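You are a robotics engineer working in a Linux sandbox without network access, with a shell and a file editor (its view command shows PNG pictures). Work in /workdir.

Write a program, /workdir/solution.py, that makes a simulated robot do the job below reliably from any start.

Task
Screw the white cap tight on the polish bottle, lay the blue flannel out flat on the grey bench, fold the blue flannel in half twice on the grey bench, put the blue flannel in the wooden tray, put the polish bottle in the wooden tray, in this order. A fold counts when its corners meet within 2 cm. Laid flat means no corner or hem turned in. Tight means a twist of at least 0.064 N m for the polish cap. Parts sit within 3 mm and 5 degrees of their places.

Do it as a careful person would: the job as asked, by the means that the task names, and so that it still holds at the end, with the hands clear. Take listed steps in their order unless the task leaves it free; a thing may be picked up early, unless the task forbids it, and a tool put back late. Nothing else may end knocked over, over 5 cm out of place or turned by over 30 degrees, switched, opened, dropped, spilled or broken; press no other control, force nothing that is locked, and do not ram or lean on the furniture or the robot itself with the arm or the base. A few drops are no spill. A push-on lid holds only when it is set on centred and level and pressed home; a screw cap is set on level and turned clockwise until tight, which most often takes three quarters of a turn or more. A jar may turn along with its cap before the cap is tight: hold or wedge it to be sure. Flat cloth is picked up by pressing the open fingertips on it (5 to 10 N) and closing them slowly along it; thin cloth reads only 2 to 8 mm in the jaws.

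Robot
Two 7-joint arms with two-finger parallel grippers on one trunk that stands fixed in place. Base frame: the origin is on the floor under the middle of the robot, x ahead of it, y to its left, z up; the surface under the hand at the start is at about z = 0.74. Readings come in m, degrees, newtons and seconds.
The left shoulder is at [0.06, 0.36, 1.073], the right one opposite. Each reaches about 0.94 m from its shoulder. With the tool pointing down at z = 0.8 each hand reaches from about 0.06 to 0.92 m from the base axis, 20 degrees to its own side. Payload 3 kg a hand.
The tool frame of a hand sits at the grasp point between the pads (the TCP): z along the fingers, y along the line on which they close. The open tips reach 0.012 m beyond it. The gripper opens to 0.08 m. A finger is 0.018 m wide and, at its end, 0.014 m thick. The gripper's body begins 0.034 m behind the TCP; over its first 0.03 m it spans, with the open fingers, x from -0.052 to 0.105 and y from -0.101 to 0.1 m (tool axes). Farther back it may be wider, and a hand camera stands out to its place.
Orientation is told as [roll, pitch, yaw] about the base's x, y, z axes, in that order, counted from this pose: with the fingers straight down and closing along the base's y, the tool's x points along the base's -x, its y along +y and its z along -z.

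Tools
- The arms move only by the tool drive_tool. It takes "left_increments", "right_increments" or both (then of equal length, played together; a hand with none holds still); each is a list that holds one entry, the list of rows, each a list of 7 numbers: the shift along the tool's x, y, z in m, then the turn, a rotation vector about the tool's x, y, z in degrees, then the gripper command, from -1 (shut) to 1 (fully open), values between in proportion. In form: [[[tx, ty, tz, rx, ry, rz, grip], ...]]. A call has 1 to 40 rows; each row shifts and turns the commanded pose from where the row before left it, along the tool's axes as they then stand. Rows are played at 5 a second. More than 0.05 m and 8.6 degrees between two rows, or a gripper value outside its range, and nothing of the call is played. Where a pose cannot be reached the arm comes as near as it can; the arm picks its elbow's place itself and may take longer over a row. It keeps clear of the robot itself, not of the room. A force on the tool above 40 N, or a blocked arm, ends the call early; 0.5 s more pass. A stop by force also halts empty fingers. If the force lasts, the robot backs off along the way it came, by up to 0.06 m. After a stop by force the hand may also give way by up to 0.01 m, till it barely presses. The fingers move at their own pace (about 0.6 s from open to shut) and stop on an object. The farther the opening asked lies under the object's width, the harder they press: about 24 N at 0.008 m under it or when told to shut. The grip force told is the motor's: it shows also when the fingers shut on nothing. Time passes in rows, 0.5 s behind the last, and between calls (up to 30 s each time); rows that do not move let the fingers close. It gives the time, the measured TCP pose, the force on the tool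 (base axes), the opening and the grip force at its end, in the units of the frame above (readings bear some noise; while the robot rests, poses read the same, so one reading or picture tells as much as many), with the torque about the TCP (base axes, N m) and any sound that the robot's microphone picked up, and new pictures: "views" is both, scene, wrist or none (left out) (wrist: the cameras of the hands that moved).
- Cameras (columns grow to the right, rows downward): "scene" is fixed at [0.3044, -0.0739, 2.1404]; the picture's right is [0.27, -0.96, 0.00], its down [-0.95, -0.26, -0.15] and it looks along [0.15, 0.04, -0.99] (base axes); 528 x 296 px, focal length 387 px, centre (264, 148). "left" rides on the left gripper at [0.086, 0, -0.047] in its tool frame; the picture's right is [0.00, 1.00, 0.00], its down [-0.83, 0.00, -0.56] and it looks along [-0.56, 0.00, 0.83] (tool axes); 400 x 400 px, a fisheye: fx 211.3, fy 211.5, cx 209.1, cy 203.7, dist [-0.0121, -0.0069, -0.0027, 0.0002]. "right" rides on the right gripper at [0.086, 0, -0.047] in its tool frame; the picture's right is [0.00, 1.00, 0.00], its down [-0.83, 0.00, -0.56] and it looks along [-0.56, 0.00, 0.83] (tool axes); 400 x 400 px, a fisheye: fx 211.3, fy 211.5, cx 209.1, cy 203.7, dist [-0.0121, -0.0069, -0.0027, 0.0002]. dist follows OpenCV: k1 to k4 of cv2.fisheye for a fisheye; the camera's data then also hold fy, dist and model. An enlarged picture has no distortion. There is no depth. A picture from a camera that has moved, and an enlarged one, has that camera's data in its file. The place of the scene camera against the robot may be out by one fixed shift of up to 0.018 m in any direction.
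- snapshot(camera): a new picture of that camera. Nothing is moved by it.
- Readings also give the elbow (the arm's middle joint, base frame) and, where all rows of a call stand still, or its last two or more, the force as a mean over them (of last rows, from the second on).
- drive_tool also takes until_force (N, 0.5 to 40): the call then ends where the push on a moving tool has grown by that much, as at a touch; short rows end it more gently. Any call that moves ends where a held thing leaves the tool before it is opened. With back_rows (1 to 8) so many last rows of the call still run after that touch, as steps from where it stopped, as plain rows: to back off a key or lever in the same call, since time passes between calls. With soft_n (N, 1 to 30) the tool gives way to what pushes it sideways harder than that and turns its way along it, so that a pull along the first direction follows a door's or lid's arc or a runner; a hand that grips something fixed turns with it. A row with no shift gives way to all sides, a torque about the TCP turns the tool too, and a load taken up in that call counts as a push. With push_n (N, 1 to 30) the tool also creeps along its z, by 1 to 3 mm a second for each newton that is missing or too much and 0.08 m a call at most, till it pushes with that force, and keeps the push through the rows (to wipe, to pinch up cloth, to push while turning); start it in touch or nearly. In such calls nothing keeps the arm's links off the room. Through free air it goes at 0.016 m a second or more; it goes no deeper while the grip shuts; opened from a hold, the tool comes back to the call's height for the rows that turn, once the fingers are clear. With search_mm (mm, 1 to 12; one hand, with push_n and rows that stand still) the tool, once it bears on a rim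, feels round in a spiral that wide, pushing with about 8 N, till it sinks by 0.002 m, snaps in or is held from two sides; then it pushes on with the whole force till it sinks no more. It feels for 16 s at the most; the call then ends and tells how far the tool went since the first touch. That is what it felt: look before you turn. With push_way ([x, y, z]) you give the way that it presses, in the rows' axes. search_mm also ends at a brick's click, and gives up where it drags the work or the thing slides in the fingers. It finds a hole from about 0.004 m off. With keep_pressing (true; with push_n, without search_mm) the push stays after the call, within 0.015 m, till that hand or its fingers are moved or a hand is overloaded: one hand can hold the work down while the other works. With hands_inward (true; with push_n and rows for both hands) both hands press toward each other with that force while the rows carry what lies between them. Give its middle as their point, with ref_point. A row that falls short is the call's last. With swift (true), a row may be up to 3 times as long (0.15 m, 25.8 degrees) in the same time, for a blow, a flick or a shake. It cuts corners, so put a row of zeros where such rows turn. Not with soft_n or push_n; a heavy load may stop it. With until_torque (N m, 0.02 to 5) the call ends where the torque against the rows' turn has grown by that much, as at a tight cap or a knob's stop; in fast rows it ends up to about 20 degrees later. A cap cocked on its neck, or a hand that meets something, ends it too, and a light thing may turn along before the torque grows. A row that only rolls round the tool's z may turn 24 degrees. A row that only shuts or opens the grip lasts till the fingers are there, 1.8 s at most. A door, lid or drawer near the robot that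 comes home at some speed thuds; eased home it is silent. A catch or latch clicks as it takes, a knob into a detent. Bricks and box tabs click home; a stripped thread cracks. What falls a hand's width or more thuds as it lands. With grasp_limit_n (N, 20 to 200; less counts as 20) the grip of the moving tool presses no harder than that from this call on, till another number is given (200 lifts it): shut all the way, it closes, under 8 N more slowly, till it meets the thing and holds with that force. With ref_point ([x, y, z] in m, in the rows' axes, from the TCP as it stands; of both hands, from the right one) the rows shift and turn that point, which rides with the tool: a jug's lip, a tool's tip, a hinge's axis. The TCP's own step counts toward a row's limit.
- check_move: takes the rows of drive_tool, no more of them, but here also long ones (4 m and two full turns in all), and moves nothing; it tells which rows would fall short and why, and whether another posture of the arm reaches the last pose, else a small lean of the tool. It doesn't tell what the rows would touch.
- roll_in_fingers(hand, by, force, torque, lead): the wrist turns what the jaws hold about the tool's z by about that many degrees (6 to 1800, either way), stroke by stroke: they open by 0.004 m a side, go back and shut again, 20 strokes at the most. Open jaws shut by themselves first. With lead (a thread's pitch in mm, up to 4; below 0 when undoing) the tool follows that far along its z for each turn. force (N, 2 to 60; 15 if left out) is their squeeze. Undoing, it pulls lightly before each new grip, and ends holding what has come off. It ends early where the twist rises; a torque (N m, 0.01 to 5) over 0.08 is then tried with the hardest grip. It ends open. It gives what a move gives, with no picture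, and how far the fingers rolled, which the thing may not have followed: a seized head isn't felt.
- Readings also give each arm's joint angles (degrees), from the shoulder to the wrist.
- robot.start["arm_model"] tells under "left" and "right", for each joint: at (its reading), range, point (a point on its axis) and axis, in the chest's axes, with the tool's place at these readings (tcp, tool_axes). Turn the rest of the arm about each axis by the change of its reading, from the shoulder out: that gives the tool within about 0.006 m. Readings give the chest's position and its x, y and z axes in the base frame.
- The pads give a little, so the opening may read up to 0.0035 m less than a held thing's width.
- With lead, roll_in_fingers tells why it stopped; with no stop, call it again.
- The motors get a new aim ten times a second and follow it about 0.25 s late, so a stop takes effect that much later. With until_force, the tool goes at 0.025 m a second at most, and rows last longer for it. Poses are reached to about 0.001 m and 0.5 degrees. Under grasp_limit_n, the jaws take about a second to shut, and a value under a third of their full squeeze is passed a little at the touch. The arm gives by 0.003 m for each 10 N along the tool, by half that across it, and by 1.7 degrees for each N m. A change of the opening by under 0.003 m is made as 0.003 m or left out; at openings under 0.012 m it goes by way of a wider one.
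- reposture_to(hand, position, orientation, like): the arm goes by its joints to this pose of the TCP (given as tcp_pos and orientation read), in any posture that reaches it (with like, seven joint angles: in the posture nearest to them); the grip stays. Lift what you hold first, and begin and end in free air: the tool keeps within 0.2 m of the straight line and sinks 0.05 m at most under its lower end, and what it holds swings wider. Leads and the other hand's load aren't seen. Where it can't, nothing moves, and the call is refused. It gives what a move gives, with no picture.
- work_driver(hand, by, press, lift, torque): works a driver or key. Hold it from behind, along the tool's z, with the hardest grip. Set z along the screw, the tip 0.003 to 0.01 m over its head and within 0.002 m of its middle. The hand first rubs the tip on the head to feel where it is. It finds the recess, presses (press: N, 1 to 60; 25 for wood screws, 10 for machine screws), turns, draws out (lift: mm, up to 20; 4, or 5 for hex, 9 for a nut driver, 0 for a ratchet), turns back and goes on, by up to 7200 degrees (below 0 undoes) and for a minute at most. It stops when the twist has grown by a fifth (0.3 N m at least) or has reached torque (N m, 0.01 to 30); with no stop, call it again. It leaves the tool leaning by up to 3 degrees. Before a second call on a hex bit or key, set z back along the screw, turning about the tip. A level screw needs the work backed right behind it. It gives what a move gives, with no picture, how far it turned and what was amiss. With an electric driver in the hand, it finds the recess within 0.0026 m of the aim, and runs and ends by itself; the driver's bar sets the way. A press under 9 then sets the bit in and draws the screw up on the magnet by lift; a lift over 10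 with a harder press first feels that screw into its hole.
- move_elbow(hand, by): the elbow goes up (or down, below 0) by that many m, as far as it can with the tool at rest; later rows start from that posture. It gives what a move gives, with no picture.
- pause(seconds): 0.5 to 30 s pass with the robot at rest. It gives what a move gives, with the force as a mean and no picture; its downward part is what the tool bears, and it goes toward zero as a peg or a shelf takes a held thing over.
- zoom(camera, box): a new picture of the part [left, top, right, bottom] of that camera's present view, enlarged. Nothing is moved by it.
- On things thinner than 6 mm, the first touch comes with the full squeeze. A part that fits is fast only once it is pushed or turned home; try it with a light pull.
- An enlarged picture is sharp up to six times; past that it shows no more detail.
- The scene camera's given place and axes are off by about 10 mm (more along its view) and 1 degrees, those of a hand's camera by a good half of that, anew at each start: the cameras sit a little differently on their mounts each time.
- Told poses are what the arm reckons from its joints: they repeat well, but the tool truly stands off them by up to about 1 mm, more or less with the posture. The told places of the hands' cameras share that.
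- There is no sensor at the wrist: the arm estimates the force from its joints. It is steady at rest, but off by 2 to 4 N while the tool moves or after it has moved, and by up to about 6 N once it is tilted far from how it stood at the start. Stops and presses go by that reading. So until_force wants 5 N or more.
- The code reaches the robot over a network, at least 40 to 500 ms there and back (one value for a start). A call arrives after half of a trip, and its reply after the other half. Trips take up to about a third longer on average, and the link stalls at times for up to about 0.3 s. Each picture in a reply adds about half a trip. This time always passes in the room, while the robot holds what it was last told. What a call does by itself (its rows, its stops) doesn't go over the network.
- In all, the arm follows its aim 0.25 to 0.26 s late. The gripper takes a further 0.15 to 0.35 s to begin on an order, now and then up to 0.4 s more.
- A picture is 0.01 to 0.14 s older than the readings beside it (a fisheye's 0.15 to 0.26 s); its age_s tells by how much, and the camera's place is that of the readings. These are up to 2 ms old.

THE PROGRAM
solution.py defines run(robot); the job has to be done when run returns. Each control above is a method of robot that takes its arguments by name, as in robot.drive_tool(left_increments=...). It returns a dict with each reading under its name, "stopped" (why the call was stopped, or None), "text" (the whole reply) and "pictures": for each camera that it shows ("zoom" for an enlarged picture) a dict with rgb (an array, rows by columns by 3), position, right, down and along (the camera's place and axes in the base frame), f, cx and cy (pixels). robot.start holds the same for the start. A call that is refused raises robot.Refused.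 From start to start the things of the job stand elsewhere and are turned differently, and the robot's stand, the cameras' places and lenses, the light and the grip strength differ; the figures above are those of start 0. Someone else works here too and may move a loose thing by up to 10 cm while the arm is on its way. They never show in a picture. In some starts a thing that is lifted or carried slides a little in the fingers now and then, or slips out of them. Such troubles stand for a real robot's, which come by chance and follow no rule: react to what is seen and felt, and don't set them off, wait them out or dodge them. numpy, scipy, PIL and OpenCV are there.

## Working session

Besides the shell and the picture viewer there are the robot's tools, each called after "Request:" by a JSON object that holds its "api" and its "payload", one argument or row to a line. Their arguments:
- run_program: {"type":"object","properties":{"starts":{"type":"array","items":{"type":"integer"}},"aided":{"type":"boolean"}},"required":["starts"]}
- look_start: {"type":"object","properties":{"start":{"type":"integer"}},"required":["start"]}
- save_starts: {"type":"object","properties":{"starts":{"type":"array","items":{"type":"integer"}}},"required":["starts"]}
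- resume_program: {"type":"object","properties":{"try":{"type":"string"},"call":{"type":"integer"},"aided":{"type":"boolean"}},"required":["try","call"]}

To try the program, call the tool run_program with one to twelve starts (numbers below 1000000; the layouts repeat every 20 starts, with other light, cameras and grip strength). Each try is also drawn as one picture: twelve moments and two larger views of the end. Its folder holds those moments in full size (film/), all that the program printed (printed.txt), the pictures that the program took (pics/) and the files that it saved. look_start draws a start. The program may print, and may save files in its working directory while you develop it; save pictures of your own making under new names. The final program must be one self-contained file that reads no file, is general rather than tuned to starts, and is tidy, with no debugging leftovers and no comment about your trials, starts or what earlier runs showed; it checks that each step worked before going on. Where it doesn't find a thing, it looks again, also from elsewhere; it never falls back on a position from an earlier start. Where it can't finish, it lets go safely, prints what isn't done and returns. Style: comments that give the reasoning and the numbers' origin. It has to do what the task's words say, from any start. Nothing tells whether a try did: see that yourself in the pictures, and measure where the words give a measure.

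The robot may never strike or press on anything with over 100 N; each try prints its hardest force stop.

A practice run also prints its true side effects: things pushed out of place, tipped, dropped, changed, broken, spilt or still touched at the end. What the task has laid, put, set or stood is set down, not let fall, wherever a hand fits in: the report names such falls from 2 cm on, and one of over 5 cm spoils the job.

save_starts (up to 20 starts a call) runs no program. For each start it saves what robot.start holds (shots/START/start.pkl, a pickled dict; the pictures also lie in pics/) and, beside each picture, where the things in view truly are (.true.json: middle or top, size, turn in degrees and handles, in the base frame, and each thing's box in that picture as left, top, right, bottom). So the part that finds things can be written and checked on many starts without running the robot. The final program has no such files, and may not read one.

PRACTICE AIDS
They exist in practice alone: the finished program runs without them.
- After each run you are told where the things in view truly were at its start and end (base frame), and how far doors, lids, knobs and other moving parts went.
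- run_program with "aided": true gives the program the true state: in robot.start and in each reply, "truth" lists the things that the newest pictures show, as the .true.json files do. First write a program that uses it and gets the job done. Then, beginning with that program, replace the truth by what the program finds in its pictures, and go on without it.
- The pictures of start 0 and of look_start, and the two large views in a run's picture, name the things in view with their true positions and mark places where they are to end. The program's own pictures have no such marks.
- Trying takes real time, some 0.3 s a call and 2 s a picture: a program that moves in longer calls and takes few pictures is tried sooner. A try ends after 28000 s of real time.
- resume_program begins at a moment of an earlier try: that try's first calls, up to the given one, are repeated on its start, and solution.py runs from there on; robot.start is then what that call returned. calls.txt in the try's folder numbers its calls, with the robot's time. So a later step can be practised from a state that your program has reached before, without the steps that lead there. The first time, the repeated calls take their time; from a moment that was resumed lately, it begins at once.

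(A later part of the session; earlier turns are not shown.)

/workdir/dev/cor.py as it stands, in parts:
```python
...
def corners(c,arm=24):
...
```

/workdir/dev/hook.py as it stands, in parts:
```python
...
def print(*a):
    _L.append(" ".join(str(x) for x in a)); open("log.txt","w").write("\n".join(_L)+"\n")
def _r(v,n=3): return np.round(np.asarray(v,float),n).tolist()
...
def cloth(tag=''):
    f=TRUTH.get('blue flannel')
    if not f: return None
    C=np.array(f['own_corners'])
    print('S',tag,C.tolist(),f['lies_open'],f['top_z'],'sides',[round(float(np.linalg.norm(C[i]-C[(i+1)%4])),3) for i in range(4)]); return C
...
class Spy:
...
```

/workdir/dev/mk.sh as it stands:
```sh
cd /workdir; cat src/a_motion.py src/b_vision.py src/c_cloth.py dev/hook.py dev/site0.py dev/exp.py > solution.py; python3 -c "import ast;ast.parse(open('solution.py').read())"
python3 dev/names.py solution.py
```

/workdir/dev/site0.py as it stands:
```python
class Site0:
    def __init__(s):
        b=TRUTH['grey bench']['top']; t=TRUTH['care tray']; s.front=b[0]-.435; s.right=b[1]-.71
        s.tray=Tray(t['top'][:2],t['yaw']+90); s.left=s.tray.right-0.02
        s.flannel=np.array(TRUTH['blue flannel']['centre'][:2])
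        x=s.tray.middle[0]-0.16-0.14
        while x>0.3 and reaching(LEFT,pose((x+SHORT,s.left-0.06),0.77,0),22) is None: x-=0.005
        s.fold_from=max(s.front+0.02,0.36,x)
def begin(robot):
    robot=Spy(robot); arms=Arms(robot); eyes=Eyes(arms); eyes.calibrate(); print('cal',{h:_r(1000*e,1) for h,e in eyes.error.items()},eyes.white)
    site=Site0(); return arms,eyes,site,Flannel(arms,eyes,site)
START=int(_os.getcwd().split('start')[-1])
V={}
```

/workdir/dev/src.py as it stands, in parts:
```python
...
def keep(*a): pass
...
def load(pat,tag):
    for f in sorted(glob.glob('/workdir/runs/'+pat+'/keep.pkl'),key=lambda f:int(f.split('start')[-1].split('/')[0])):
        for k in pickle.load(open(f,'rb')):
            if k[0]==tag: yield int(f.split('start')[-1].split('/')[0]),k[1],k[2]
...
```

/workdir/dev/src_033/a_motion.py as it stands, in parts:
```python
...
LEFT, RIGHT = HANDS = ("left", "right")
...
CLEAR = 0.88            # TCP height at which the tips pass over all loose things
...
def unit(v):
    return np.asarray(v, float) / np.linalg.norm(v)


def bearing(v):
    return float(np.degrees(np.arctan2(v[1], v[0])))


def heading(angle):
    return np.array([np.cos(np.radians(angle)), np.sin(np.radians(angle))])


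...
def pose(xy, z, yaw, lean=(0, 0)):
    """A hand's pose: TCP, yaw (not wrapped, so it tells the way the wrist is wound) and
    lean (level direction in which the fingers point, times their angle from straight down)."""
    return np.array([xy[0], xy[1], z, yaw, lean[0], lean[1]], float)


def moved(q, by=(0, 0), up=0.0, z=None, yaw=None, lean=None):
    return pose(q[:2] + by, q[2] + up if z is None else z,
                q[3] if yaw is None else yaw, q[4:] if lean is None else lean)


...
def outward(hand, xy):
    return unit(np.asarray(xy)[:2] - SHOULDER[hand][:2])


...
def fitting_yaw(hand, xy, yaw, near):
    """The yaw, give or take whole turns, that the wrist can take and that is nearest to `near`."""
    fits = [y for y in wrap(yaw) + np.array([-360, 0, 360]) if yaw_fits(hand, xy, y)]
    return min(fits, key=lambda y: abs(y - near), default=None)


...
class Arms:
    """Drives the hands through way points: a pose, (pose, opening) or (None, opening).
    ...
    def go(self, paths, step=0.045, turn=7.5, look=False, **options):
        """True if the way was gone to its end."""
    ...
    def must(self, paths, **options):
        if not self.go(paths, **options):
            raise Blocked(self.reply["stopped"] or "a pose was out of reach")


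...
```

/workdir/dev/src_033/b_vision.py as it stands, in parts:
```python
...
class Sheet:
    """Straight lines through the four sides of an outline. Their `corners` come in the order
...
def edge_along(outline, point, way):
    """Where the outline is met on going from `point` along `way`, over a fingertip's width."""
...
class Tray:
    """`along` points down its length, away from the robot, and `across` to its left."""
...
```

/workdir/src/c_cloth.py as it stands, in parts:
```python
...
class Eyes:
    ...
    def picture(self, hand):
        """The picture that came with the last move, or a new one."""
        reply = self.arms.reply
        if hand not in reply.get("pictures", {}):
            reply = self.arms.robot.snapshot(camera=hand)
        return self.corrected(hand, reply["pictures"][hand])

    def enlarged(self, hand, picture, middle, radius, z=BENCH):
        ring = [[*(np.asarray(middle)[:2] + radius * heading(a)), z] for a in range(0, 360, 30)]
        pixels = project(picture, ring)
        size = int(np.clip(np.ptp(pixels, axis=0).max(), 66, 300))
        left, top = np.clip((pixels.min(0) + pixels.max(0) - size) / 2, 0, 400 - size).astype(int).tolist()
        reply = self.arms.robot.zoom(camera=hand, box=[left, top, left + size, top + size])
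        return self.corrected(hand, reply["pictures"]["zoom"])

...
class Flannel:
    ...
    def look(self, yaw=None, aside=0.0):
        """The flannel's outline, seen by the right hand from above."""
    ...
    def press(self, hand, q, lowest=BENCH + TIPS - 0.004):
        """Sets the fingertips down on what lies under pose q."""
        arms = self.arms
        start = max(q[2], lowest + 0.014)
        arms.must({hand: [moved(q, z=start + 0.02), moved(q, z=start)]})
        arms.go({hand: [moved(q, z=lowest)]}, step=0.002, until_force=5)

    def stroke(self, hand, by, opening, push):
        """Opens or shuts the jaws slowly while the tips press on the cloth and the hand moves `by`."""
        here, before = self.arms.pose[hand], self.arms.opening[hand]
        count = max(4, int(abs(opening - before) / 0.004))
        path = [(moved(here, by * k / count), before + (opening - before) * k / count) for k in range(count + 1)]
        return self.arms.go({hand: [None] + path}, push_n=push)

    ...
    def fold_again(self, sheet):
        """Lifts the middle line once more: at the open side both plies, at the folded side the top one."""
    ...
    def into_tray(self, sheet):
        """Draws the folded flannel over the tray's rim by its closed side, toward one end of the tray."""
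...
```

```bash
cd /workdir; cat dev/st.py dev/keeps.py dev/pm.py dev/t12.py dev/src.py; python3 dev/st.py '034*' 'fold|nip|hang|down|tray' 'variant|trouble' | cut -c1-220 | head -120
```

```text
# compact summary: corner offsets (mm) from their mean, and the largest distance
import sys,glob,re,numpy as np,ast
for f in sorted(glob.glob('/workdir/runs/'+sys.argv[1]+'/log.txt'),key=lambda f:int(f.split('start')[-1].split('/')[0])):
    print('==',f.split('/')[-2]); L=open(f).read().split('\n')
    for i,l in enumerate(L):
        m=re.match(r'S (\w+) (\[\[.*\]\]) (\S+) (\S+)',l)
        if m and re.match(sys.argv[2],m[1]):
            C=np.array(ast.literal_eval(m[2]))*1000; D=np.linalg.norm(C[:,None]-C[None],axis=-1); v=lambda d:'(%d,%d)'%tuple(np.round(d[:2]))
            if float(m[3])>0.7: s='sides %d %d %d %d'%(D[0,1],D[1,2],D[2,3],D[3,0])
            elif D.max()>250: s='0-3 %s 1-2 %s'%(v(C[0]-C[3]),v(C[1]-C[2]))
            else: s=' '.join(v(c-C[3]) for c in C[:3])+' at %s MAX %d'%(v(C[3]),D.max())
            print(' %-7s %s top%d z%s %s'%(m[1],m[3],1000*float(m[4])-740,','.join('%d'%z for z in C[:,2]-739.5),s),*re.findall(r' (w\d+\.\d)',L[i-1]))
        elif l.startswith(('FAILED',)) or (l.startswith('#') and len(sys.argv)>3 and re.search(sys.argv[3],l)): print(' ',l[:160])
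        elif 'out of reach,' in l or 'above 40' in l: print(' ',l[:70], l[l.find('(row'):][:90])
import sys; sys.path.insert(0,'/workdir/dev')
import pickle,glob,cv2,numpy as np; from mont import mont
cols=int(sys.argv[1]); size=int(sys.argv[2]); tags=sys.argv[3].split(','); ims=[];L=[]
for pat in sys.argv[4:]:
  sl=slice(None)
  if '@' in pat: pat,s=pat.split('@'); sl=eval('np.s_['+s+']')
  for f in sorted(glob.glob('/workdir/runs/'+pat+'/keep.pkl')):
    for k,(tag,th,T) in [e for e in enumerate(pickle.load(open(f,'rb'))) if e[1][0] in tags][sl]:
        rgb,org,out=th[:3]; g=th[3] if len(th)>3 else 0.001; im=rgb[:,:,::-1].copy(); H,W=im.shape[:2]
        im=np.ascontiguousarray(im.transpose(1,0,2)[::-1,::-1]); sc=size/max(H,W); im=cv2.resize(im,None,fx=sc,fy=sc,interpolation=cv2.INTER_AREA if sc<1 else cv2.INTER_CUBIC)
        px=lambda p:(int((H-(p[1]-org[1])/g)*sc),int((W-(p[0]-org[0])/g)*sc))
        if out is not None:
            for p in out[::8]: cv2.circle(im,px(p),0,(0,255,255),1)
        if 'blue flannel' in T:
            for i,p in enumerate(T['blue flannel']['own_corners']): cv2.circle(im,px(p),3,(0,0,255),1); cv2.putText(im,str(i),tuple(np.add(px(p),(-14+7*i,14))),0,0.33,(0,0,255))
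        ims.append(im);L.append(f.split('/')[-2].replace('start','')+' %d %s'%(k,tag)+(' %.2f'%T['blue flannel']['lies_open'] if 'blue flannel' in T else ''))
mont(ims,'/workdir/dev/m.png',cols,1,L)
# montage of wrist pictures taken by calls whose log line matches a pattern
import sys; sys.path.insert(0,'/workdir/dev')
import glob,re,cv2,os,numpy as np; from mont import mont
cols=int(sys.argv[1]); sc=float(sys.argv[2]); pat=sys.argv[3]; crop=eval('np.s_['+sys.argv[4]+']'); ims=[];L=[]
for g in sys.argv[5:]:
  sl=slice(None)
  if '@' in g: g,s=g.split('@'); sl=eval('np.s_['+s+']')
  for f in sorted(glob.glob('/workdir/runs/'+g+'/log.txt')):
    d=os.path.dirname(f); got=[]
    for l in open(f):
        m=re.match(r'(\d+) (\S+)',l)
        if m and re.search(pat,l):
            for p in sorted(glob.glob(d+'/c%03d_*.jpg'%int(m[1]))): got.append((p,m[1]))
    for p,n in got[sl]:
        ims.append(cv2.resize(cv2.imread(p)[crop],None,fx=sc,fy=sc,interpolation=cv2.INTER_CUBIC)); L.append(d.split('start')[-1]+' '+os.path.basename(p)[1:6])
mont(ims,'/workdir/dev/m.png',cols,1,L)
exec(open('/workdir/dev/src.py').read())
ims=[];L=[];seen=set()
for s,(rgb,org,out),T in load('03[134]*','look'):
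    f=T['blue flannel']
    if f['lies_open']<0.6 or out is None: continue
    sh=Sheet(out)
    if abs(sh.width-.311)>0.015: continue
    C=np.array(f['own_corners'])
    for k in (2,3):
        key=(s,k,tuple(np.round(C[:,:2].mean(0),2)))
        if sh.gaps[k]<0.0105 or sh.gaps[k]>0.04 or key in seen: continue
        seen.add(key); g=sh.corners[k]; i=np.linalg.norm(C[:,:2]-g,axis=1).argmin(); way=unit(sh.middle-g)
        c=(g+0.022*way-org)*1000; x,y=int(c[0])-35,int(c[1])-35
        p=np.pad(rgb,((60,60),(60,60),(0,0)))[y+60:y+130,x+60:x+130]; im=cv2.resize(np.ascontiguousarray(p[:,:,::-1].transpose(1,0,2)[::-1,::-1]),None,fx=2.4,fy=2.4,interpolation=cv2.INTER_CUBIC)
        q=(C[i,:2]-org)*1000-[x,y]; cv2.circle(im,(int((70-q[1])*2.4),int((70-q[0])*2.4)),2,(0,0,255),-1)
        ims.append(im); L.append('%s g%d d%d z%d'%(s,1000*sh.gaps[k],1000*(C[i,:2]-g)@way,1000*C[i,2]-740))
mont(ims,'/workdir/dev/m.png',9,1,L)
import glob
for f in sorted(glob.glob('/workdir/src/*.py')): exec(open(f).read())
def keep(*a): pass
import pickle,sys; sys.path.insert(0,'/workdir/dev'); from mont import mont
def load(pat,tag):
    for f in sorted(glob.glob('/workdir/runs/'+pat+'/keep.pkl'),key=lambda f:int(f.split('start')[-1].split('/')[0])):
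        for k in pickle.load(open(f,'rb')):
            if k[0]==tag: yield int(f.split('start')[-1].split('/')[0]),k[1],k[2]
def top(plan): return np.ascontiguousarray(np.clip(plan.rgb,0,255).astype('u1')[:,:,::-1].transpose(1,0,2)[::-1,::-1])
== 034_start494
  # variant {'how': 'scoop', 'drag': 0.13, 'off': 0.0, 'span2': 0.046, 'lean': 30, 'nip': 0.0055, 'tilt': 6.5, 'zt': 0.818, 'hems': 0.3, 'back': 0.005} 0.36
 hang    0.09 top222 z35,44,11,32 0-3 (5,-1) 1-2 (12,-8) w2.5 w2.8
 down    0.5 top29 z9,2,4,1 0-3 (11,-8) 1-2 (17,28) w2.5 w3.0
 fold1   0.52 top18 z8,2,4,1 0-3 (12,-8) 1-2 (17,28) w29.9
 hang    0.13 top197 z75,54,66,57 (-2,1) (58,50) (35,19) at (439,-334) MAX 80 w2.3 w3.0
 down    0.28 top44 z16,1,5,1 (11,5) (67,19) (79,-6) at (584,-294) MAX 79 w2.5 w3.0
 fold2   0.3 top35 z5,1,5,1 (13,3) (68,20) (79,-6) at (584,-298) MAX 79 w30.1
 down    0.26 top46 z14,6,10,7 (11,6) (70,6) (76,-12) at (515,-41) MAX 77 w4.8
 tray    0.3 top40 z15,6,10,8 (11,10) (71,5) (77,-12) at (514,-41) MAX 77 w35.7
== 034_start517
  # variant {'how': 'nip', 'drag': 0.13, 'off': 0.0, 'span2': 0.046, 'lean': 25, 'nip': 0.0055, 'tilt': 6.5, 'zt': 0.818, 'hems': 0.3, 'back': 0.008} 0.36
 hang    0.09 top224 z45,44,13,16 0-3 (-16,-4) 1-2 (-12,0) w2.1 w2.8
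 down    0.51 top27 z12,4,6,6 0-3 (-9,25) 1-2 (-10,29) w2.4 w2.8
 fold1   0.52 top22 z12,5,6,5 0-3 (-9,25) 1-2 (-10,29) w29.7
 nip     0.5 top34 z8,4,4,1 0-3 (-16,27) 1-2 (-1,32) w2.8
  FAILED the flannel is not in both hands
== 034_start525
  # variant {'how': 'scoop', 'drag': 0.13, 'off': 0.0, 'span2': 0.046, 'lean': 60, 'nip': 0.002, 'tilt': 6.5, 'zt': 0.818, 'hems': 0.3, 'back': 0.005} 0.36
 hang    0.08 top224 z48,50,14,34 0-3 (-5,-7) 1-2 (3,-6) w2.9 w2.6
 down    0.49 top27 z6,2,11,1 0-3 (2,14) 1-2 (5,25) w2.9 w2.6
 fold1   0.52 top17 z6,2,11,1 0-3 (2,14) 1-2 (5,25) w29.6
 hang    0.13 top187 z61,55,58,54 (-28,8) (41,21) (30,-4) at (475,-196) MAX 70 w2.3 w3.4
 down    0.28 top33 z6,2,1,1 (4,15) (65,-7) (72,-35) at (618,-188) MAX 84 w2.3 w3.2
 fold2   0.29 top33 z6,2,1,1 (4,14) (64,-8) (71,-35) at (618,-188) MAX 83 w30.3
 down    0.29 top61 z11,1,1,7 (1,21) (148,-83) (167,-102) at (576,77) MAX 206 w3.2
 tray    0.3 top44 z11,1,1,7 (0,21) (147,-83) (165,-102) at (577,77) MAX 206 w79.7
== 034_start544
  # variant {'how': 'nip', 'drag': 0.13, 'off': 0.0, 'span2': 0.046, 'lean': 25, 'nip': 0.002, 'tilt': 6.5, 'zt': 0.818, 'hems': 0.3, 'back': 0.008} 0.36
  FAILED the flannel is not laid flat
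== 034_start567
  # variant {'how': 'scoop', 'drag': 0.13, 'off': 0.0, 'span2': 0.046, 'lean': 30, 'nip': 0.0055, 'tilt': 6.5, 'zt': 0.818, 'hems': 0.3, 'back': 0.005} 0.38199999
 hang    0.11 top225 z38,52,32,37 0-3 (-16,-4) 1-2 (-13,-10) w2.3 w2.2
 down    0.47 top29 z2,3,5,1 0-3 (-13,-14) 1-2 (-16,12) w2.3 w2.2
 fold1   0.48 top30 z2,3,4,1 0-3 (-13,-14) 1-2 (-17,11) w30.2
 hang    0.13 top187 z57,62,6,64 (-6,-19) (53,6) (74,54) at (449,-385) MAX 119 w2.2 w3.1
 down    0.26 top40 z1,15,1,1 (-9,-18) (53,-15) (8,21) at (628,-340) MAX 63 w2.2 w3.1
 fold2   0.27 top38 z1,13,1,1 (-10,-17) (53,-17) (9,22) at (627,-341) MAX 64 w30.1
 down    0.25 top65 z6,24,6,6 (-11,-14) (60,-19) (12,16) at (605,-90) MAX 73 w3.6
 tray    0.28 top52 z6,24,6,6 (-11,-13) (61,-20) (12,16) at (605,-90) MAX 74 w36.2
== 034_start590
  # variant {'how': 'nip', 'drag': 0.13, 'off': 0.0, 'span2': 0.046, 'lean': 25, 'nip': 0.0055, 'tilt': 6.5, 'zt': 0.818, 'hems': 0.3, 'back': 0.008} 0.36
 hang    0.08 top225 z47,44,13,42 0-3 (-2,-7) 1-2 (7,-9) w2.3 w2.5
 down    0.48 top29 z22,4,3,14 0-3 (2,13) 1-2 (7,23) w2.5 w2.5
 fold1   0.51 top22 z22,4,3,14 0-3 (2,12) 1-2 (7,23) w29.7
 nip     0.47 top34 z20,3,1,8 0-3 (0,13) 1-2 (10,22) w2.5
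 hang    0.08 top189 z30,30,25,29 (2,17) (24,28) (20,0) at (365,-375) MAX 36 w2.3 w2.5
 down    0.25 top36 z17,1,3,5 (-4,16) (14,36) (2,6) at (521,-384) MAX 38 w2.3 w2.8
 fold2   0.27 top32 z16,1,3,2 (-6,14) (12,36) (1,6) at (522,-384) MAX 37 w29.7
 down    0.23 top51 z16,6,7,6 (-8,15) (34,-11) (7,4) at (518,-135) MAX 50 w4.6
 tray    0.25 top39 z16,6,7,6 (-9,15) (33,-11) (6,4) at (519,-135) MAX 50 w36.1
== 034_start613
  # variant {'how': 'scoop', 'drag': 0.13, 'off': 0.0, 'span2': 0.046, 'lean': 60, 'nip': 0.002, 'tilt': 6.5, 'zt': 0.818, 'hems': 0.3, 'back': 0.005} 0.43
  FAILED the flannel is not laid flat
== 034_start626
  # variant {'how': 'nip', 'drag': 0.13, 'off': 0.0, 'span2': 0.046, 'lean': 25, 'nip': 0.002, 'tilt': 6.5, 'zt': 0.818, 'hems': 0.3, 'back': 0.008} 0.36
  # trouble stopped in row 1 (left hand): the force on the tool passed its limit at 40 N (the readings are from after the stop); the commanded pose is now the mea
  65 hang_and_lay:830 t130+4.9(23) l[0.26, -0.269, 1.124][10, -9, -136]  (row 15: the arm would meet the other arm; short by 0.016 m and 2.0 degrees)
  # trouble a pose was out of reach
  # trouble the flannel is not in both hands
  # trouble stopped in row 3 (left hand): the force on the tool passed its limit at 40 N (the readings are from after the stop) (hand on the other arm); the comma
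  FAILED the flannel is not laid flat
== 034_start655
  # variant {'how': 'scoop', 'drag': 0.13, 'off': 0.0, 'span2': 0.046, 'lean': 30, 'nip': 0.0055, 'tilt': 6.5, 'zt': 0.818, 'hems': 0.0, 'back': 0.005} 0.36
  # trouble stopped in row 2 (left hand): the force on the tool passed its limit at 40 N (the readings are from after the stop); the commanded pose is now the mea
  66 hang_and_lay:807 t145+1.3(7) r[0.592, -0.085, 0.785][-7, 0, -146] w (row 2: joint 3, 7 at its end (1 is at the shoulder); short by 0.005 m and 8.0 degrees)
  # trouble a pose was out of reach
  # trouble stopped in row 2 (left hand): the force on the tool passed its limit at 40 N (the readings are from after the stop); the commanded pose is now the mea
  FAILED the flannel is not laid flat
== 034_start661
  # variant {'how': 'nip', 'drag': 0.13, 'off': 0.0, 'span2': 0.046, 'lean': 25, 'nip': 0.0055, 'tilt': 6.5, 'zt': 0.818, 'hems': 0.0, 'back': 0.008} 0.36
 hang    0.11 top224 z37,46,11,34 0-3 (1,-4) 1-2 (7,-11) w2.4 w2.4
 down    0.49 top28 z9,2,4,1 0-3 (8,-10) 1-2 (13,29) w2.4 w2.4
 fold1   0.51 top25 z9,2,4,1 0-3 (8,-10) 1-2 (13,29) w30.5
 nip     0.48 top31 z8,1,3,1 0-3 (12,-12) 1-2 (19,27) w4.3
 hang    0.08 top185 z31,30,39,12 (0,-18) (24,29) (15,-6) at (433,-318) MAX 52 w3.6 w4.3
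 down    0.28 top35 z7,1,1,4 (13,-12) (36,30) (36,-2) at (583,-312) MAX 48 w3.6 w4.3
 fold2   0.3 top29 z5,1,1,1 (13,-11) (37,30) (36,-2) at (582,-312) MAX 47 w30.2
 down    0.3 top29 z5,1,1,1 (13,-11) (37,30) (36,-2) at (582,-312) MAX 47 w0.0
 tray    0.3 top29 z5,1,1,1 (13,-11) (37,30) (36,-2) at (582,-312) MAX 47 w79.4
== 034_start682
  # variant {'how': 'scoop', 'drag': 0.13, 'off': 0.0, 'span2': 0.046, 'lean': 60, 'nip': 0.002, 'tilt': 6.5, 'zt': 0.818, 'hems': 0.0, 'back': 0.005} 0.447999999
  FAILED the flannel is not laid flat
== 034_start700
  # variant {'how': 'nip', 'drag': 0.13, 'off': 0.0, 'span2': 0.046, 'lean': 25, 'nip': 0.002, 'tilt': 6.5, 'zt': 0.818, 'hems': 0.0, 'back': 0.008} 0.36
 hang    0.09 top224 z56,44,12,35 0-3 (-9,-1) 1-2 (-2,-2) w2.7 w2.7
 down    0.49 top28 z7,7,10,4 0-3 (-1,12) 1-2 (3,28) w2.7 w2.7
 fold1   0.51 top17 z7,7,10,4 0-3 (0,12) 1-2 (3,28) w29.6
 nip     0.5 top17 z6,6,8,3 0-3 (-2,13) 1-2 (9,29) w0.0
 nip     0.47 top41 z6,7,7,2 0-3 (-6,14) 1-2 (12,26) w3.1
 hang    0.09 top195 z47,43,48,48 (6,15) (38,16) (24,-18) at (351,-315) MAX 41 w2.3 w3.1
 down    0.25 top40 z8,1,1,4 (1,15) (21,13) (2,-14) at (524,-346) MAX 33 w2.3 w3.1
 fold2   0.27 top23 z7,1,2,3 (1,15) (21,14) (3,-14) at (523,-346) MAX 33 w30.4
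 down    0.23 top58 z12,6,9,10 (-5,21) (25,6) (10,-17) at (601,-96) MAX 40 w4.3
 tray    0.26 top49 z12,6,9,9 (-5,20) (25,5) (10,-17) at (601,-95) MAX 40 w36.3
```

```bash
cd /workdir; sed -n 1,10p runs/033_start290/log.txt | cut -c1-260; sed -n 72,88p runs/033_start290/log.txt | cut -c1-260; cat runs/033_start290/printed.txt | head -20; python3 - <<'E'
import pickle
T=pickle.load(open('/workdir/runs/033_start290/keep.pkl','rb'))[0][2]
for k in ('grey bench','care tray','polish bottle','white cap'):
    print(k,T.get(k))
print(list(T))
E
```

```text
1 calibrate:592 t2+1.8(3) l[0.44, 0.22, 0.97][0, 0, 0] w80.0 F[2, 2, 0] r[0.441, -0.32, 0.97][0, 0, 0] w80.0 F[0, 0, -1]  
2 calibrate:592 t3+1.5(3) l[0.4, 0.15, 0.95][0, 0, 10] w80.0 F[1, 1, 0] r[0.399, -0.25, 0.95][0, 0, -10] w80.0 F[-1, 0, -2]  
3 calibrate:592 t5+2.1(4) l[0.42, 0.169, 0.95][0, 0, -25] w80.0 F[2, 2, 1] r[0.421, -0.27, 0.95][0, 0, 25] w80.0 F[-1, 1, -1]  
4 calibrate:592 t8+2.1(4) l[0.6, 0.25, 0.959][0, 0, -35] w80.0 F[2, 2, 1] r[0.6, -0.351, 0.959][0, 0, 35] w80.0 F[0, 1, -3]  
5 calibrate:592 t10+2.1(4) l[0.559, 0.15, 0.971][0, 0, -5] w80.0 F[3, 2, 1] r[0.56, -0.25, 0.97][0, 0, 5] w80.0 F[-1, -1, -1]  
6 calibrate:592 t12+2.0(4) l[0.44, 0.15, 1.1][0, 0, 0] w80.0 F[0, 2, 0] r[0.441, -0.25, 1.1][0, 0, 0] w80.0 F[1, -1, -1]  
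cal {'left': [-1.0, 2.9, -3.3, 3.3, -1.0, -3.9], 'right': [-9.4, -3.1, 4.4, 0.3, -0.6, 1.3]} {'left': array([ 0.01315594, -0.04186106], dtype=float32), 'right': array([-0.00114202, -0.02210569], dtype=float32)}
# variant {'drag': 0.04, 'off': 0.0, 'span2': 0.035, 'lean': 28, 'tilt': 6.5, 'zt': 0.818} 0.36
7 park:651 t14+2.2(2) l[0.379, 0.33, 0.999][0, 0, 0] w80.0 F[2, 2, 2]  
8 survey:623 t16+2.3(3) r[0.542, -0.468, 1.115][0, 0, 0] w80.0 F[0, 1, -2]  
S flat [[0.304, -0.189, 0.745], [0.288, -0.503, 0.741], [0.679, -0.527, 0.745], [0.693, -0.222, 0.741]] 0.99 0.747 sides [0.314, 0.392, 0.305, 0.39]
# mount [-9.3, -3.0, 4.7, 2.4, -3.3, 0.5] 3.4 [[-1.0, -3.0], [-2.0, 3.0], [3.0, 3.0], [-4.0, 11.0]]
62 fold_once:960 t129+5.7(6) l[0.495, -0.218, 0.764][0, 0, -92] w45.8 F[0, 2, 0] r[0.483, -0.497, 0.764][0, 0, 87] w46.1 F[0, 0, -1]  
63 fold_once:963 t131+2.3(5) l[0.495, -0.218, 0.755][0, 0, -93] w45.8 F[0, 0, 2] stopped in row 8 (left hand): the force on the tool changed by as much as was asked; the commanded pose now li 
64 fold_once:963 t133+2.2(7) r[0.482, -0.497, 0.754][0, 0, 87] w46.1 F[0, 0, 1] stopped in row 8 (right hand): the force on the tool changed by as much as was asked; the commanded pose now l 
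65 stroke:698 t142+9.1(28) r[0.483, -0.497, 0.754][0, 0, 88] w3.2 F[1, 0, 6]  
66 stroke:698 t152+9.9(27) l[0.496, -0.219, 0.754][0, 0, -93] w3.2 F[2, 0, 7]  
67 fold_once:966 t153+0.9(3) l[0.496, -0.218, 0.762][0, 0, -93] w2.9 F[1, 1, 1] r[0.482, -0.497, 0.762][0, 0, 88] w2.9 F[0, 0, -2]  
68 drape:941 t159+5.7(19) l[0.361, -0.442, 0.959][-45, -3, -3] w2.9 F[1, 0, 0] r[0.641, -0.461, 0.958][-15, -1, 176] w2.3 F[-1, -1, -1]  
S hang [[0.337, -0.455, 0.772], [0.652, -0.461, 0.762], [0.659, -0.448, 0.765], [0.351, -0.444, 0.771]] 0.08 0.963 sides [0.315, 0.015, 0.308, 0.018]
69 drape:943 t164+4.9(20) l[0.376, -0.206, 0.766][-11, -1, -4] w2.9 F[1, 0, 1] r[0.655, -0.225, 0.766][-9, -1, 177] w2.3 F[0, 0, -1]  
S down [[0.348, -0.388, 0.741], [0.661, -0.401, 0.742], [0.672, -0.392, 0.741], [0.358, -0.381, 0.741]] 0.48 0.769 sides [0.313, 0.014, 0.314, 0.012]
70 fold_once:971 t166+2.7(8) l[0.377, -0.206, 0.879][-11, -1, -4] w29.9 F[0, 0, 1] r[0.654, -0.225, 0.879][-9, -1, 177] w30.2 F[0, 0, -2]  
71 park:651 t170+3.9(4) l[0.378, 0.33, 1.002][0, 0, -4] w29.9 F[1, 2, 1]  
72 survey:623 t173+2.5(3) r[0.501, -0.312, 1.115][0, 0, 176] w30.2 F[-1, 0, -1]  
S fold1 [[0.348, -0.388, 0.741], [0.661, -0.401, 0.742], [0.672, -0.392, 0.741], [0.358, -0.381, 0.741]] 0.5 0.758 sides [0.313, 0.014, 0.314, 0.012]
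# sheet [0.318, 0.198, 0.002] [0.001, 0.006, 0.009, 0.0] [[0.361, -0.19], [0.347, -0.391], [0.669, -0.4], [0.674, -0.205]]
grey bench {'name': 'grey bench', 'top': [0.695, 0.068, 0.74], 'size': [1.42, 0.87], 'yaw': -90.0}
care tray {'name': 'care tray', 'top': [0.544, -0.04, 0.745], 'size': [0.225, 0.31], 'yaw': -93.0}
polish bottle {'name': 'polish bottle', 'centre': [0.317, 0.033, 0.792], 'size': [0.042, 0.042, 0.104], 'yaw': -2.0, 'tilt': 0, 'foot_top_z': [0.74, 0.844]}
white cap None
['polish bottle', 'polish cap', 'blue flannel', 'grey bench', 'care tray', 'white power plug', 'black power plug', 'orange patch plug', 'wooden tray', 'white power lead', 'blue patch plug', 'orange patch lead', 'black power lead', 'pedalboard', 'wiring chart', 'blue patch lead']
```

```bash
cd /workdir; cp dev/exp.py dev/exp034.py; cat > dev/box.py <<'E'
def sandbox(robot):
    robot=Spy(robot); arms=Arms(robot); eyes=Eyes(arms)
    eyes.error={LEFT:np.array([-1.0,2.9,-3.3,3.3,-1.0,-3.9])*1e-3,RIGHT:np.array([-9.3,-3.0,4.7,2.4,-3.3,0.5])*1e-3}
    eyes.white={LEFT:np.array([0.0132,-0.0419]),RIGHT:np.array([-0.0011,-0.0221])}
    class S: pass
    s=S(); s.front=0.26; s.right=-0.642; s.tray=Tray((0.544,-0.04),-3); s.left=s.tray.right-0.02; s.flannel=np.array([0.51,-0.30]); s.fold_from=0.36
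    return arms,eyes,s,Flannel(arms,eyes,s)
def inspect(F,tag,points,yaw):
    for p in points:
        F.arms.must({RIGHT:[(moved(F.arms.pose[RIGHT],z=max(F.arms.pose[RIGHT][2],0.9)),0.08),pose(p+0.02*heading(yaw),0.88,yaw)]},turn=8.4,look=True)
        pic=F.eyes.picture(RIGHT); keep(tag,p,pic,F.eyes.enlarged(RIGHT,pic,p,0.045),F.eyes.white[RIGHT])
def report(F,tag):
    sheet=Sheet(F.look()); cloth(tag); print('# sheet', _r([sheet.length, sheet.width, sheet.dent]), _r(sheet.gaps), _r(sheet.corners)); return sheet
def jog(F,tip,way,depth,span,hand=RIGHT):
    arms=F.arms
    yaw=fitting_yaw(hand,tip,bearing(way)+180,arms.pose[hand][3])
    if yaw is None: yaw=fitting_yaw(hand,tip,bearing(way),arms.pose[hand][3])
    q=pose(tip+way*(span/2-0.009-0.012),0.765,yaw)
    arms.must({hand:[(moved(arms.pose[hand],z=max(CLEAR,arms.pose[hand][2])),span),moved(q,z=CLEAR)]},turn=8.4)
    F.press(hand,q)
    here=arms.pose[hand]
    arms.go({hand:[None,moved(here,way*(0.012+depth))]},step=0.004,push_n=3,look=True); cloth('jogged')
    arms.go({hand:[moved(arms.pose[hand],-way*0.012,up=0.003),moved(here,z=0.84)]},step=0.02,look=True); cloth('jog')
E
cat > dev/exp.py <<'E'
def run(robot):
    arms,eyes,site,F=sandbox(robot)
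    V.update(how='nip',drag=0.13,off=0.0,lean=25,nip=0.0055,tilt=6.5,zt=0.818)
    try:
        sheet=report(F,'fold1'); ahead,left=sheet.ahead,sheet.left
        mid=sheet.corners[1:3].mean(0)
        q=pose(mid+0.022*left,0.768,bearing(left)-180)
        arms.must({RIGHT:[(moved(q,z=0.95),0.046),moved(q,z=CLEAR)]},turn=8.4)
        F.press(RIGHT,q)
        arms.go({RIGHT:[None,moved(arms.pose[RIGHT],0.017*left+0.009*ahead)]},step=0.004,push_n=4)
        arms.must({RIGHT:[moved(arms.pose[RIGHT],z=0.85)]},look=True); cloth('rub')
        eyes.enlarged(RIGHT,eyes.picture(RIGHT),mid,0.05)
        sheet=report(F,'rubbed')
        F.fold_again(sheet); sheet=report(F,'fold2')
        inspect(F,'two',sheet.corners[1:2],-100+bearing(outward(RIGHT,sheet.corners[1])))
        jog(F,sheet.corners[1],unit(sheet.ahead+sheet.left),0.012,0.025)
        sheet=report(F,'fold2')
        inspect(F,'two',sheet.corners[1:2],-100+bearing(outward(RIGHT,sheet.corners[1])))
        F.into_tray(sheet); report(F,'tray')
    except Failed as e: print('FAILED',e)
E
sed -i 's#dev/site0.py dev/exp.py#dev/site0.py dev/box.py dev/exp.py#' dev/mk.sh; sed -i 's/^START=.*/import re as _re\nSTART=int((_re.findall(r"start(\\d+)",_os.getcwd()) or [0])[-1])/' dev/site0.py; sh dev/mk.sh; tail -3 dev/site0.py
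```

```text
import re as _re
START=int((_re.findall(r"start(\d+)",_os.getcwd()) or [0])[-1])
V={}
```

Request:
{"api": "resume_program", "payload": {
  "try": "033_start290",
  "call": 72,
  "aided": true
}}

```text
start 290: the program ran to its end; ended at 281 s after 40 calls; force stops 1, the hardest at 40 N; side effects: care tray is still touched; picture: runs/035_start290/film.png
truly, at the start (base frame, m): polish bottle middle [0.317, 0.033, 0.792], turned -2.0 degrees; polish cap middle [0.322, -0.068, 0.748], turned -65.0 degrees; blue flannel middle [0.526, -0.468, 0.763], its own corners [[0.434, -0.427, 0.75], [0.52, -0.465, 0.741], [0.678, -0.508, 0.741], [0.493, -0.341, 0.741]], 29% lying open; grey bench top [0.695, 0.068, 0.74], turned -90.0 degrees; care tray top [0.544, -0.04, 0.745], turned -93.0 degrees; white power plug middle [0.413, 0.131, 0.745], turned -168.0 degrees; black power plug middle [0.463, 0.138, 0.745], turned -170.0 degrees; orange patch plug middle [0.363, 0.172, 0.746], turned -160.0 degrees; wooden tray middle [0.544, -0.04, 0.752], turned -93.0 degrees; white power lead middle [0.413, 0.24, 0.742]; blue patch plug middle [0.313, 0.255, 0.746], turned -162.0 degrees; orange patch lead middle [0.363, 0.275, 0.743]; black power lead middle [0.463, 0.29, 0.742]
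truly, at the end (base frame, m): polish bottle middle [0.317, 0.033, 0.792], turned -2.0 degrees; blue flannel middle [0.58, -0.257, 0.752], its own corners [[0.521, -0.387, 0.741], [0.534, -0.371, 0.741], [0.546, -0.316, 0.741], [0.449, -0.186, 0.745]], 34% lying open; grey bench top [0.695, 0.068, 0.74], turned -90.0 degrees; care tray top [0.544, -0.039, 0.745], turned -93.0 degrees; wooden tray middle [0.544, -0.039, 0.752], turned -93.0 degrees; black power lead middle [0.463, 0.29, 0.742]; pedalboard middle [0.606, 0.435, 0.78], turned -90.0 degrees
```

```bash
cd /workdir; cut -c1-230 runs/035_start290/log.txt; python3 dev/st.py '035*' '.' 
```

```text
1 survey:623 t174+1.4(2) r[0.495, -0.299, 1.115][0, 0, 176] w30.2 F[0, 0, -1]  
S fold1 [[0.348, -0.388, 0.741], [0.661, -0.401, 0.742], [0.672, -0.392, 0.741], [0.358, -0.381, 0.741]] 0.5 0.758 sides [0.313, 0.014, 0.314, 0.012]
# sheet [0.318, 0.198, 0.002] [0.001, 0.006, 0.009, 0.001] [[0.361, -0.19], [0.348, -0.391], [0.67, -0.4], [0.674, -0.206]]
3 run:1192 t182+8.0(8) r[0.51, -0.374, 0.879][0, 0, -92] w46.4 F[0, 0, -1]  
4 press:690 t184+1.6(3) r[0.51, -0.374, 0.768][0, 0, -92] w46.4 F[1, 0, -1]  
5 press:691 t186+2.4(6) r[0.511, -0.374, 0.756][0, 0, -92] w46.4 F[0, 1, 1] stopped in row 8 (right hand): the force on the tool changed by as much as was asked; the commanded pose now l 
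6 run:1194 t188+1.8(6) r[0.52, -0.358, 0.755][0, 0, -92] w46.4 F[-1, -2, 4]  
7 run:1195 t190+1.5(5) r[0.52, -0.357, 0.848][0, 0, -92] w46.4 F[0, 0, -2]  
S rub [[0.361, -0.386, 0.742], [0.671, -0.384, 0.742], [0.681, -0.375, 0.741], [0.37, -0.378, 0.741]] 0.52 0.752 sides [0.31, 0.013, 0.311, 0.012]
9 survey:623 t192+2.7(4) r[0.518, -0.307, 1.116][0, 0, -72] w46.4 F[-1, 0, -3]  
S rubbed [[0.361, -0.386, 0.742], [0.671, -0.384, 0.742], [0.681, -0.375, 0.741], [0.37, -0.378, 0.741]] 0.52 0.752 sides [0.31, 0.013, 0.311, 0.012]
# sheet [0.318, 0.196, 0.002] [0.001, 0.002, 0.008, 0.001] [[0.362, -0.187], [0.362, -0.384], [0.68, -0.382], [0.679, -0.187]]
11 nip:1054 t195+3.2(4) r[0.52, -0.384, 0.83][0, 25, -90] w46.4 F[0, 0, -1]  
13 press:690 t197+1.5(2) r[0.521, -0.377, 0.771][0, 25, -90] w46.4 F[0, -1, -1]  
14 press:691 t200+2.6(7) r[0.522, -0.377, 0.758][0, 25, -89] w46.4 F[-1, 0, -1] stopped in row 10 (right hand): the force on the tool changed by as much as was asked; the commanded pose now  
15 stroke:698 t209+9.9(37) r[0.522, -0.376, 0.757][0, 25, -90] w2.9 F[-2, -1, 7]  
16 nip:1061 t210+1.1(6) r[0.521, -0.375, 0.769][0, 25, -89] w2.9 F[0, -1, -3]  
S nip [[0.382, -0.398, 0.742], [0.656, -0.393, 0.742], [0.666, -0.386, 0.741], [0.388, -0.389, 0.741]] 0.48 0.773 sides [0.274, 0.012, 0.278, 0.011]
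17 fold_again:1080 t214+3.8(14) l[0.52, -0.21, 0.799][0, -10, -90] w45.8 F[2, 1, -1]  
18 press:690 t216+1.3(4) l[0.52, -0.21, 0.77][0, -10, -90] w45.8 F[2, 1, 1]  
19 press:691 t218+2.7(10) l[0.521, -0.21, 0.756][0, -10, -90] w45.8 F[2, 2, 1] stopped in row 10 (left hand): the force on the tool changed by as much as was asked; the commanded pose now l 
20 stroke:698 t228+10.1(35) l[0.52, -0.211, 0.756][0, -10, -90] w2.3 F[1, 1, 7]  
21 fold_again:1083 t230+1.1(5) l[0.52, -0.21, 0.768][0, -10, -90] w2.3 F[0, 2, 1]  
S pinch [[0.38, -0.386, 0.741], [0.658, -0.38, 0.743], [0.668, -0.373, 0.741], [0.387, -0.379, 0.741]] 0.46 0.774 sides [0.278, 0.012, 0.281, 0.01]
# drag 0.13
22 drape:992 t234+4.2(21) l[0.378, -0.204, 0.922][1, -15, -93] w2.3 F[0, 2, 0] r[0.37, -0.369, 0.922][-1, 25, -93] w2.9 F[1, 0, -2]  
S hang [[0.378, -0.371, 0.767], [0.384, -0.364, 0.771], [0.468, -0.303, 0.744], [0.388, -0.259, 0.741]] 0.15 0.927 sides [0.01, 0.107, 0.091, 0.115]
23 drape:992 t239+5.7(31) l[0.664, -0.22, 0.765][6, -17, -94] w2.3 F[0, 1, 1] r[0.655, -0.385, 0.764][-2, 25, -94] w2.9 F[-1, 1, -2]  
S down [[0.517, -0.389, 0.742], [0.528, -0.373, 0.741], [0.546, -0.316, 0.741], [0.449, -0.184, 0.745]] 0.32 0.809 sides [0.019, 0.06, 0.164, 0.216]
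24 fold_again:1092 t242+3.1(11) l[0.66, -0.203, 0.88][6, -16, -94] w30.2 F[2, 0, 0] r[0.655, -0.411, 0.88][-2, 25, -94] w29.9 F[-1, 0, -2]  
25 park:651 t247+4.6(6) l[0.38, 0.33, 0.999][0, 0, -93] w30.2 F[3, 2, -1]  
26 survey:623 t249+2.3(4) r[0.589, -0.323, 1.115][0, 0, -73] w29.9 F[0, 0, -2]  
S fold2 [[0.515, -0.389, 0.742], [0.528, -0.374, 0.741], [0.546, -0.316, 0.741], [0.449, -0.185, 0.745]] 0.34 0.806 sides [0.02, 0.061, 0.163, 0.214]
# sheet [0.186, 0.227, 0.013] [0.034, 0.005, 0.007, 0.024] [[0.443, -0.136], [0.545, -0.383], [0.679, -0.402], [0.676, -0.174]]
28 inspect:1171 t253+3.6(5) r[0.54, -0.403, 0.88][0, 0, -103] w79.5 F[0, 0, 0]  
30 jog:1180 t258+5.3(6) r[0.54, -0.388, 0.88][0, 0, 37] w25.2 F[0, 0, -2]  
31 press:690 t260+1.5(2) r[0.538, -0.388, 0.765][0, 0, 36] w25.2 F[-1, 0, -1]  
32 press:691 t262+2.4(6) r[0.538, -0.388, 0.755][0, 0, 36] w25.2 F[0, 1, 1] stopped in row 8 (right hand): the force on the tool changed by as much as was asked; the commanded pose now l 
33 jog:1183 t264+2.2(11) r[0.558, -0.375, 0.755][0, 0, 36] w25.2 F[-2, -1, 4]  
S jogged [[0.535, -0.376, 0.741], [0.548, -0.36, 0.74], [0.547, -0.315, 0.741], [0.449, -0.185, 0.745]] 0.32 0.806 sides [0.021, 0.045, 0.163, 0.21]
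34 jog:1184 t267+2.2(8) r[0.537, -0.387, 0.838][0, 0, 36] w25.2 F[-1, 0, -2]  
S jog [[0.521, -0.387, 0.741], [0.534, -0.371, 0.741], [0.546, -0.316, 0.741], [0.449, -0.185, 0.745]] 0.33 0.806 sides [0.021, 0.056, 0.163, 0.214]
35 survey:623 t269+2.6(4) r[0.589, -0.259, 1.116][0, 0, 36] w25.2 F[0, 0, -1]  
S fold2 [[0.521, -0.387, 0.741], [0.534, -0.371, 0.741], [0.546, -0.316, 0.741], [0.449, -0.185, 0.745]] 0.33 0.806 sides [0.021, 0.056, 0.163, 0.214]
# sheet [0.19, 0.23, 0.016] [0.045, 0.005, 0.011, 0.024] [[0.436, -0.124], [0.551, -0.381], [0.682, -0.406], [0.678, -0.171]]
37 inspect:1171 t275+5.8(7) r[0.546, -0.4, 0.879][0, 0, -102] w80.0 F[0, 1, -1]  
39 scoop:1032 t280+4.5(5) r[0.583, -0.172, 0.83][-6, 0, -11] w55.1 F[1, 1, -1]  
40 scoop:1037 t281+1.4(3) r[0.581, -0.183, 0.781][-7, 0, -11] w54.8 F[0, 0, 1] stopped in row 2 (right hand): the force on the tool passed its limit at 40 N (the readings are from after the 
FAILED stopped in row 2 (right hand): the force on the tool passed its limit at 40 N (the readings are from after the stop); the commanded pose is now the measured one
== 035_start290
 fold1   0.5 top18 z1,2,1,1 0-3 (-10,-7) 1-2 (-11,-9) w30.2
 rub     0.52 top12 z2,2,1,1 0-3 (-9,-8) 1-2 (-10,-9) w46.4
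 rubbed  0.52 top12 z2,2,1,1 0-3 (-9,-8) 1-2 (-10,-9) w46.4
 nip     0.48 top33 z2,2,1,1 0-3 (-6,-9) 1-2 (-10,-7) w2.9
 pinch   0.46 top34 z1,3,1,1 0-3 (-7,-7) 1-2 (-10,-7) w2.3
 hang    0.15 top187 z27,31,4,1 (-10,-112) (-4,-105) (80,-44) at (388,-259) MAX 115 w2.3 w2.9
 down    0.32 top69 z2,1,1,5 (68,-205) (79,-189) (97,-132) at (449,-184) MAX 216 w2.3 w2.9
 fold2   0.34 top66 z2,1,1,5 (66,-204) (79,-189) (97,-131) at (449,-185) MAX 214 w29.9
 jogged  0.32 top66 z1,0,1,5 (86,-191) (99,-175) (98,-130) at (449,-185) MAX 209 w25.2
 jog     0.33 top66 z1,1,1,5 (72,-202) (85,-186) (97,-131) at (449,-185) MAX 214 w25.2
 fold2   0.33 top66 z1,1,1,5 (72,-202) (85,-186) (97,-131) at (449,-185) MAX 214 w25.2
  FAILED stopped in row 2 (right hand): the force on the tool passed its limit at 40 N (the readings are from after the stop); the commanded pose is now the measu
```

View /workdir/runs/035_start290/film.png

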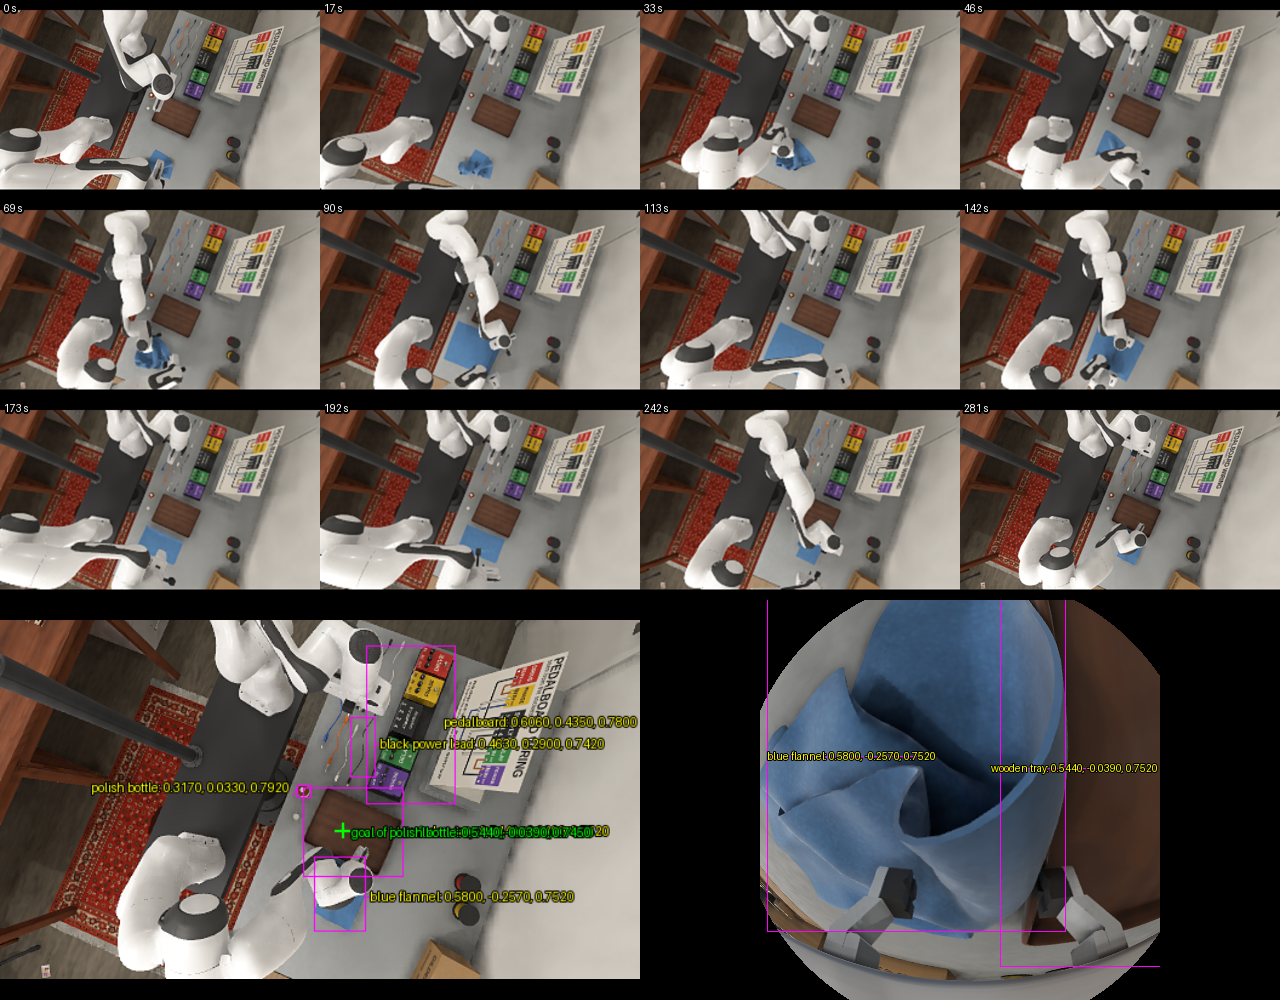

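```bash
cd /workdir; cat > dev/exp.py <<'E'
def both_plies(F,sheet,P):
    arms,tray=F.arms,F.site.tray; ahead,left=sheet.ahead,sheet.left
    edge=edge_along(sheet.outline,sheet.corners[1:3].mean(0)+0.03*left+P.get('off',0)*ahead,-left)
    fold=edge_along(sheet.outline,edge+0.1*left,left)
    q=pose(edge+P['inset']*left,0.77,bearing(left)+P.get('yaw',0),P['lean']*left)
    arms.must({RIGHT:[(moved(q,z=0.95),P['span']),moved(q,z=0.80)]},turn=8.4)
    F.press(RIGHT,q); F.stroke(RIGHT,np.zeros(2),0.0,P['push'])
    arms.must({RIGHT:[moved(arms.pose[RIGHT],up=0.001)]},look=True); cloth('shut')
    arms.must({RIGHT:[moved(arms.pose[RIGHT],up=0.015)]},look=True); cloth('nip')
    arms.must({RIGHT:[moved(arms.pose[RIGHT],0.04*left,up=0.1)]},step=0.02,look=True); cloth('lift')
def run(robot):
    arms,eyes,site,F=sandbox(robot); print('# cwd',_os.getcwd())
    n=int((_re.findall(r"(\d+)_start",_os.getcwd()) or [36])[-1])-36
    P=[dict(span=0.08,push=7,inset=0.022,lean=0),dict(span=0.08,push=16,inset=0.022,lean=0),dict(span=0.046,push=16,inset=0.022,lean=0),dict(span=0.08,push=3,inset=0.022,lean=0)][n%4]
    print('# variant',P)
    try:
        sheet=report(F,'fold1'); both_plies(F,sheet,P)
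    except Failed as e: print('FAILED',e)
E
sh dev/mk.sh
```

```text
(no output)
```

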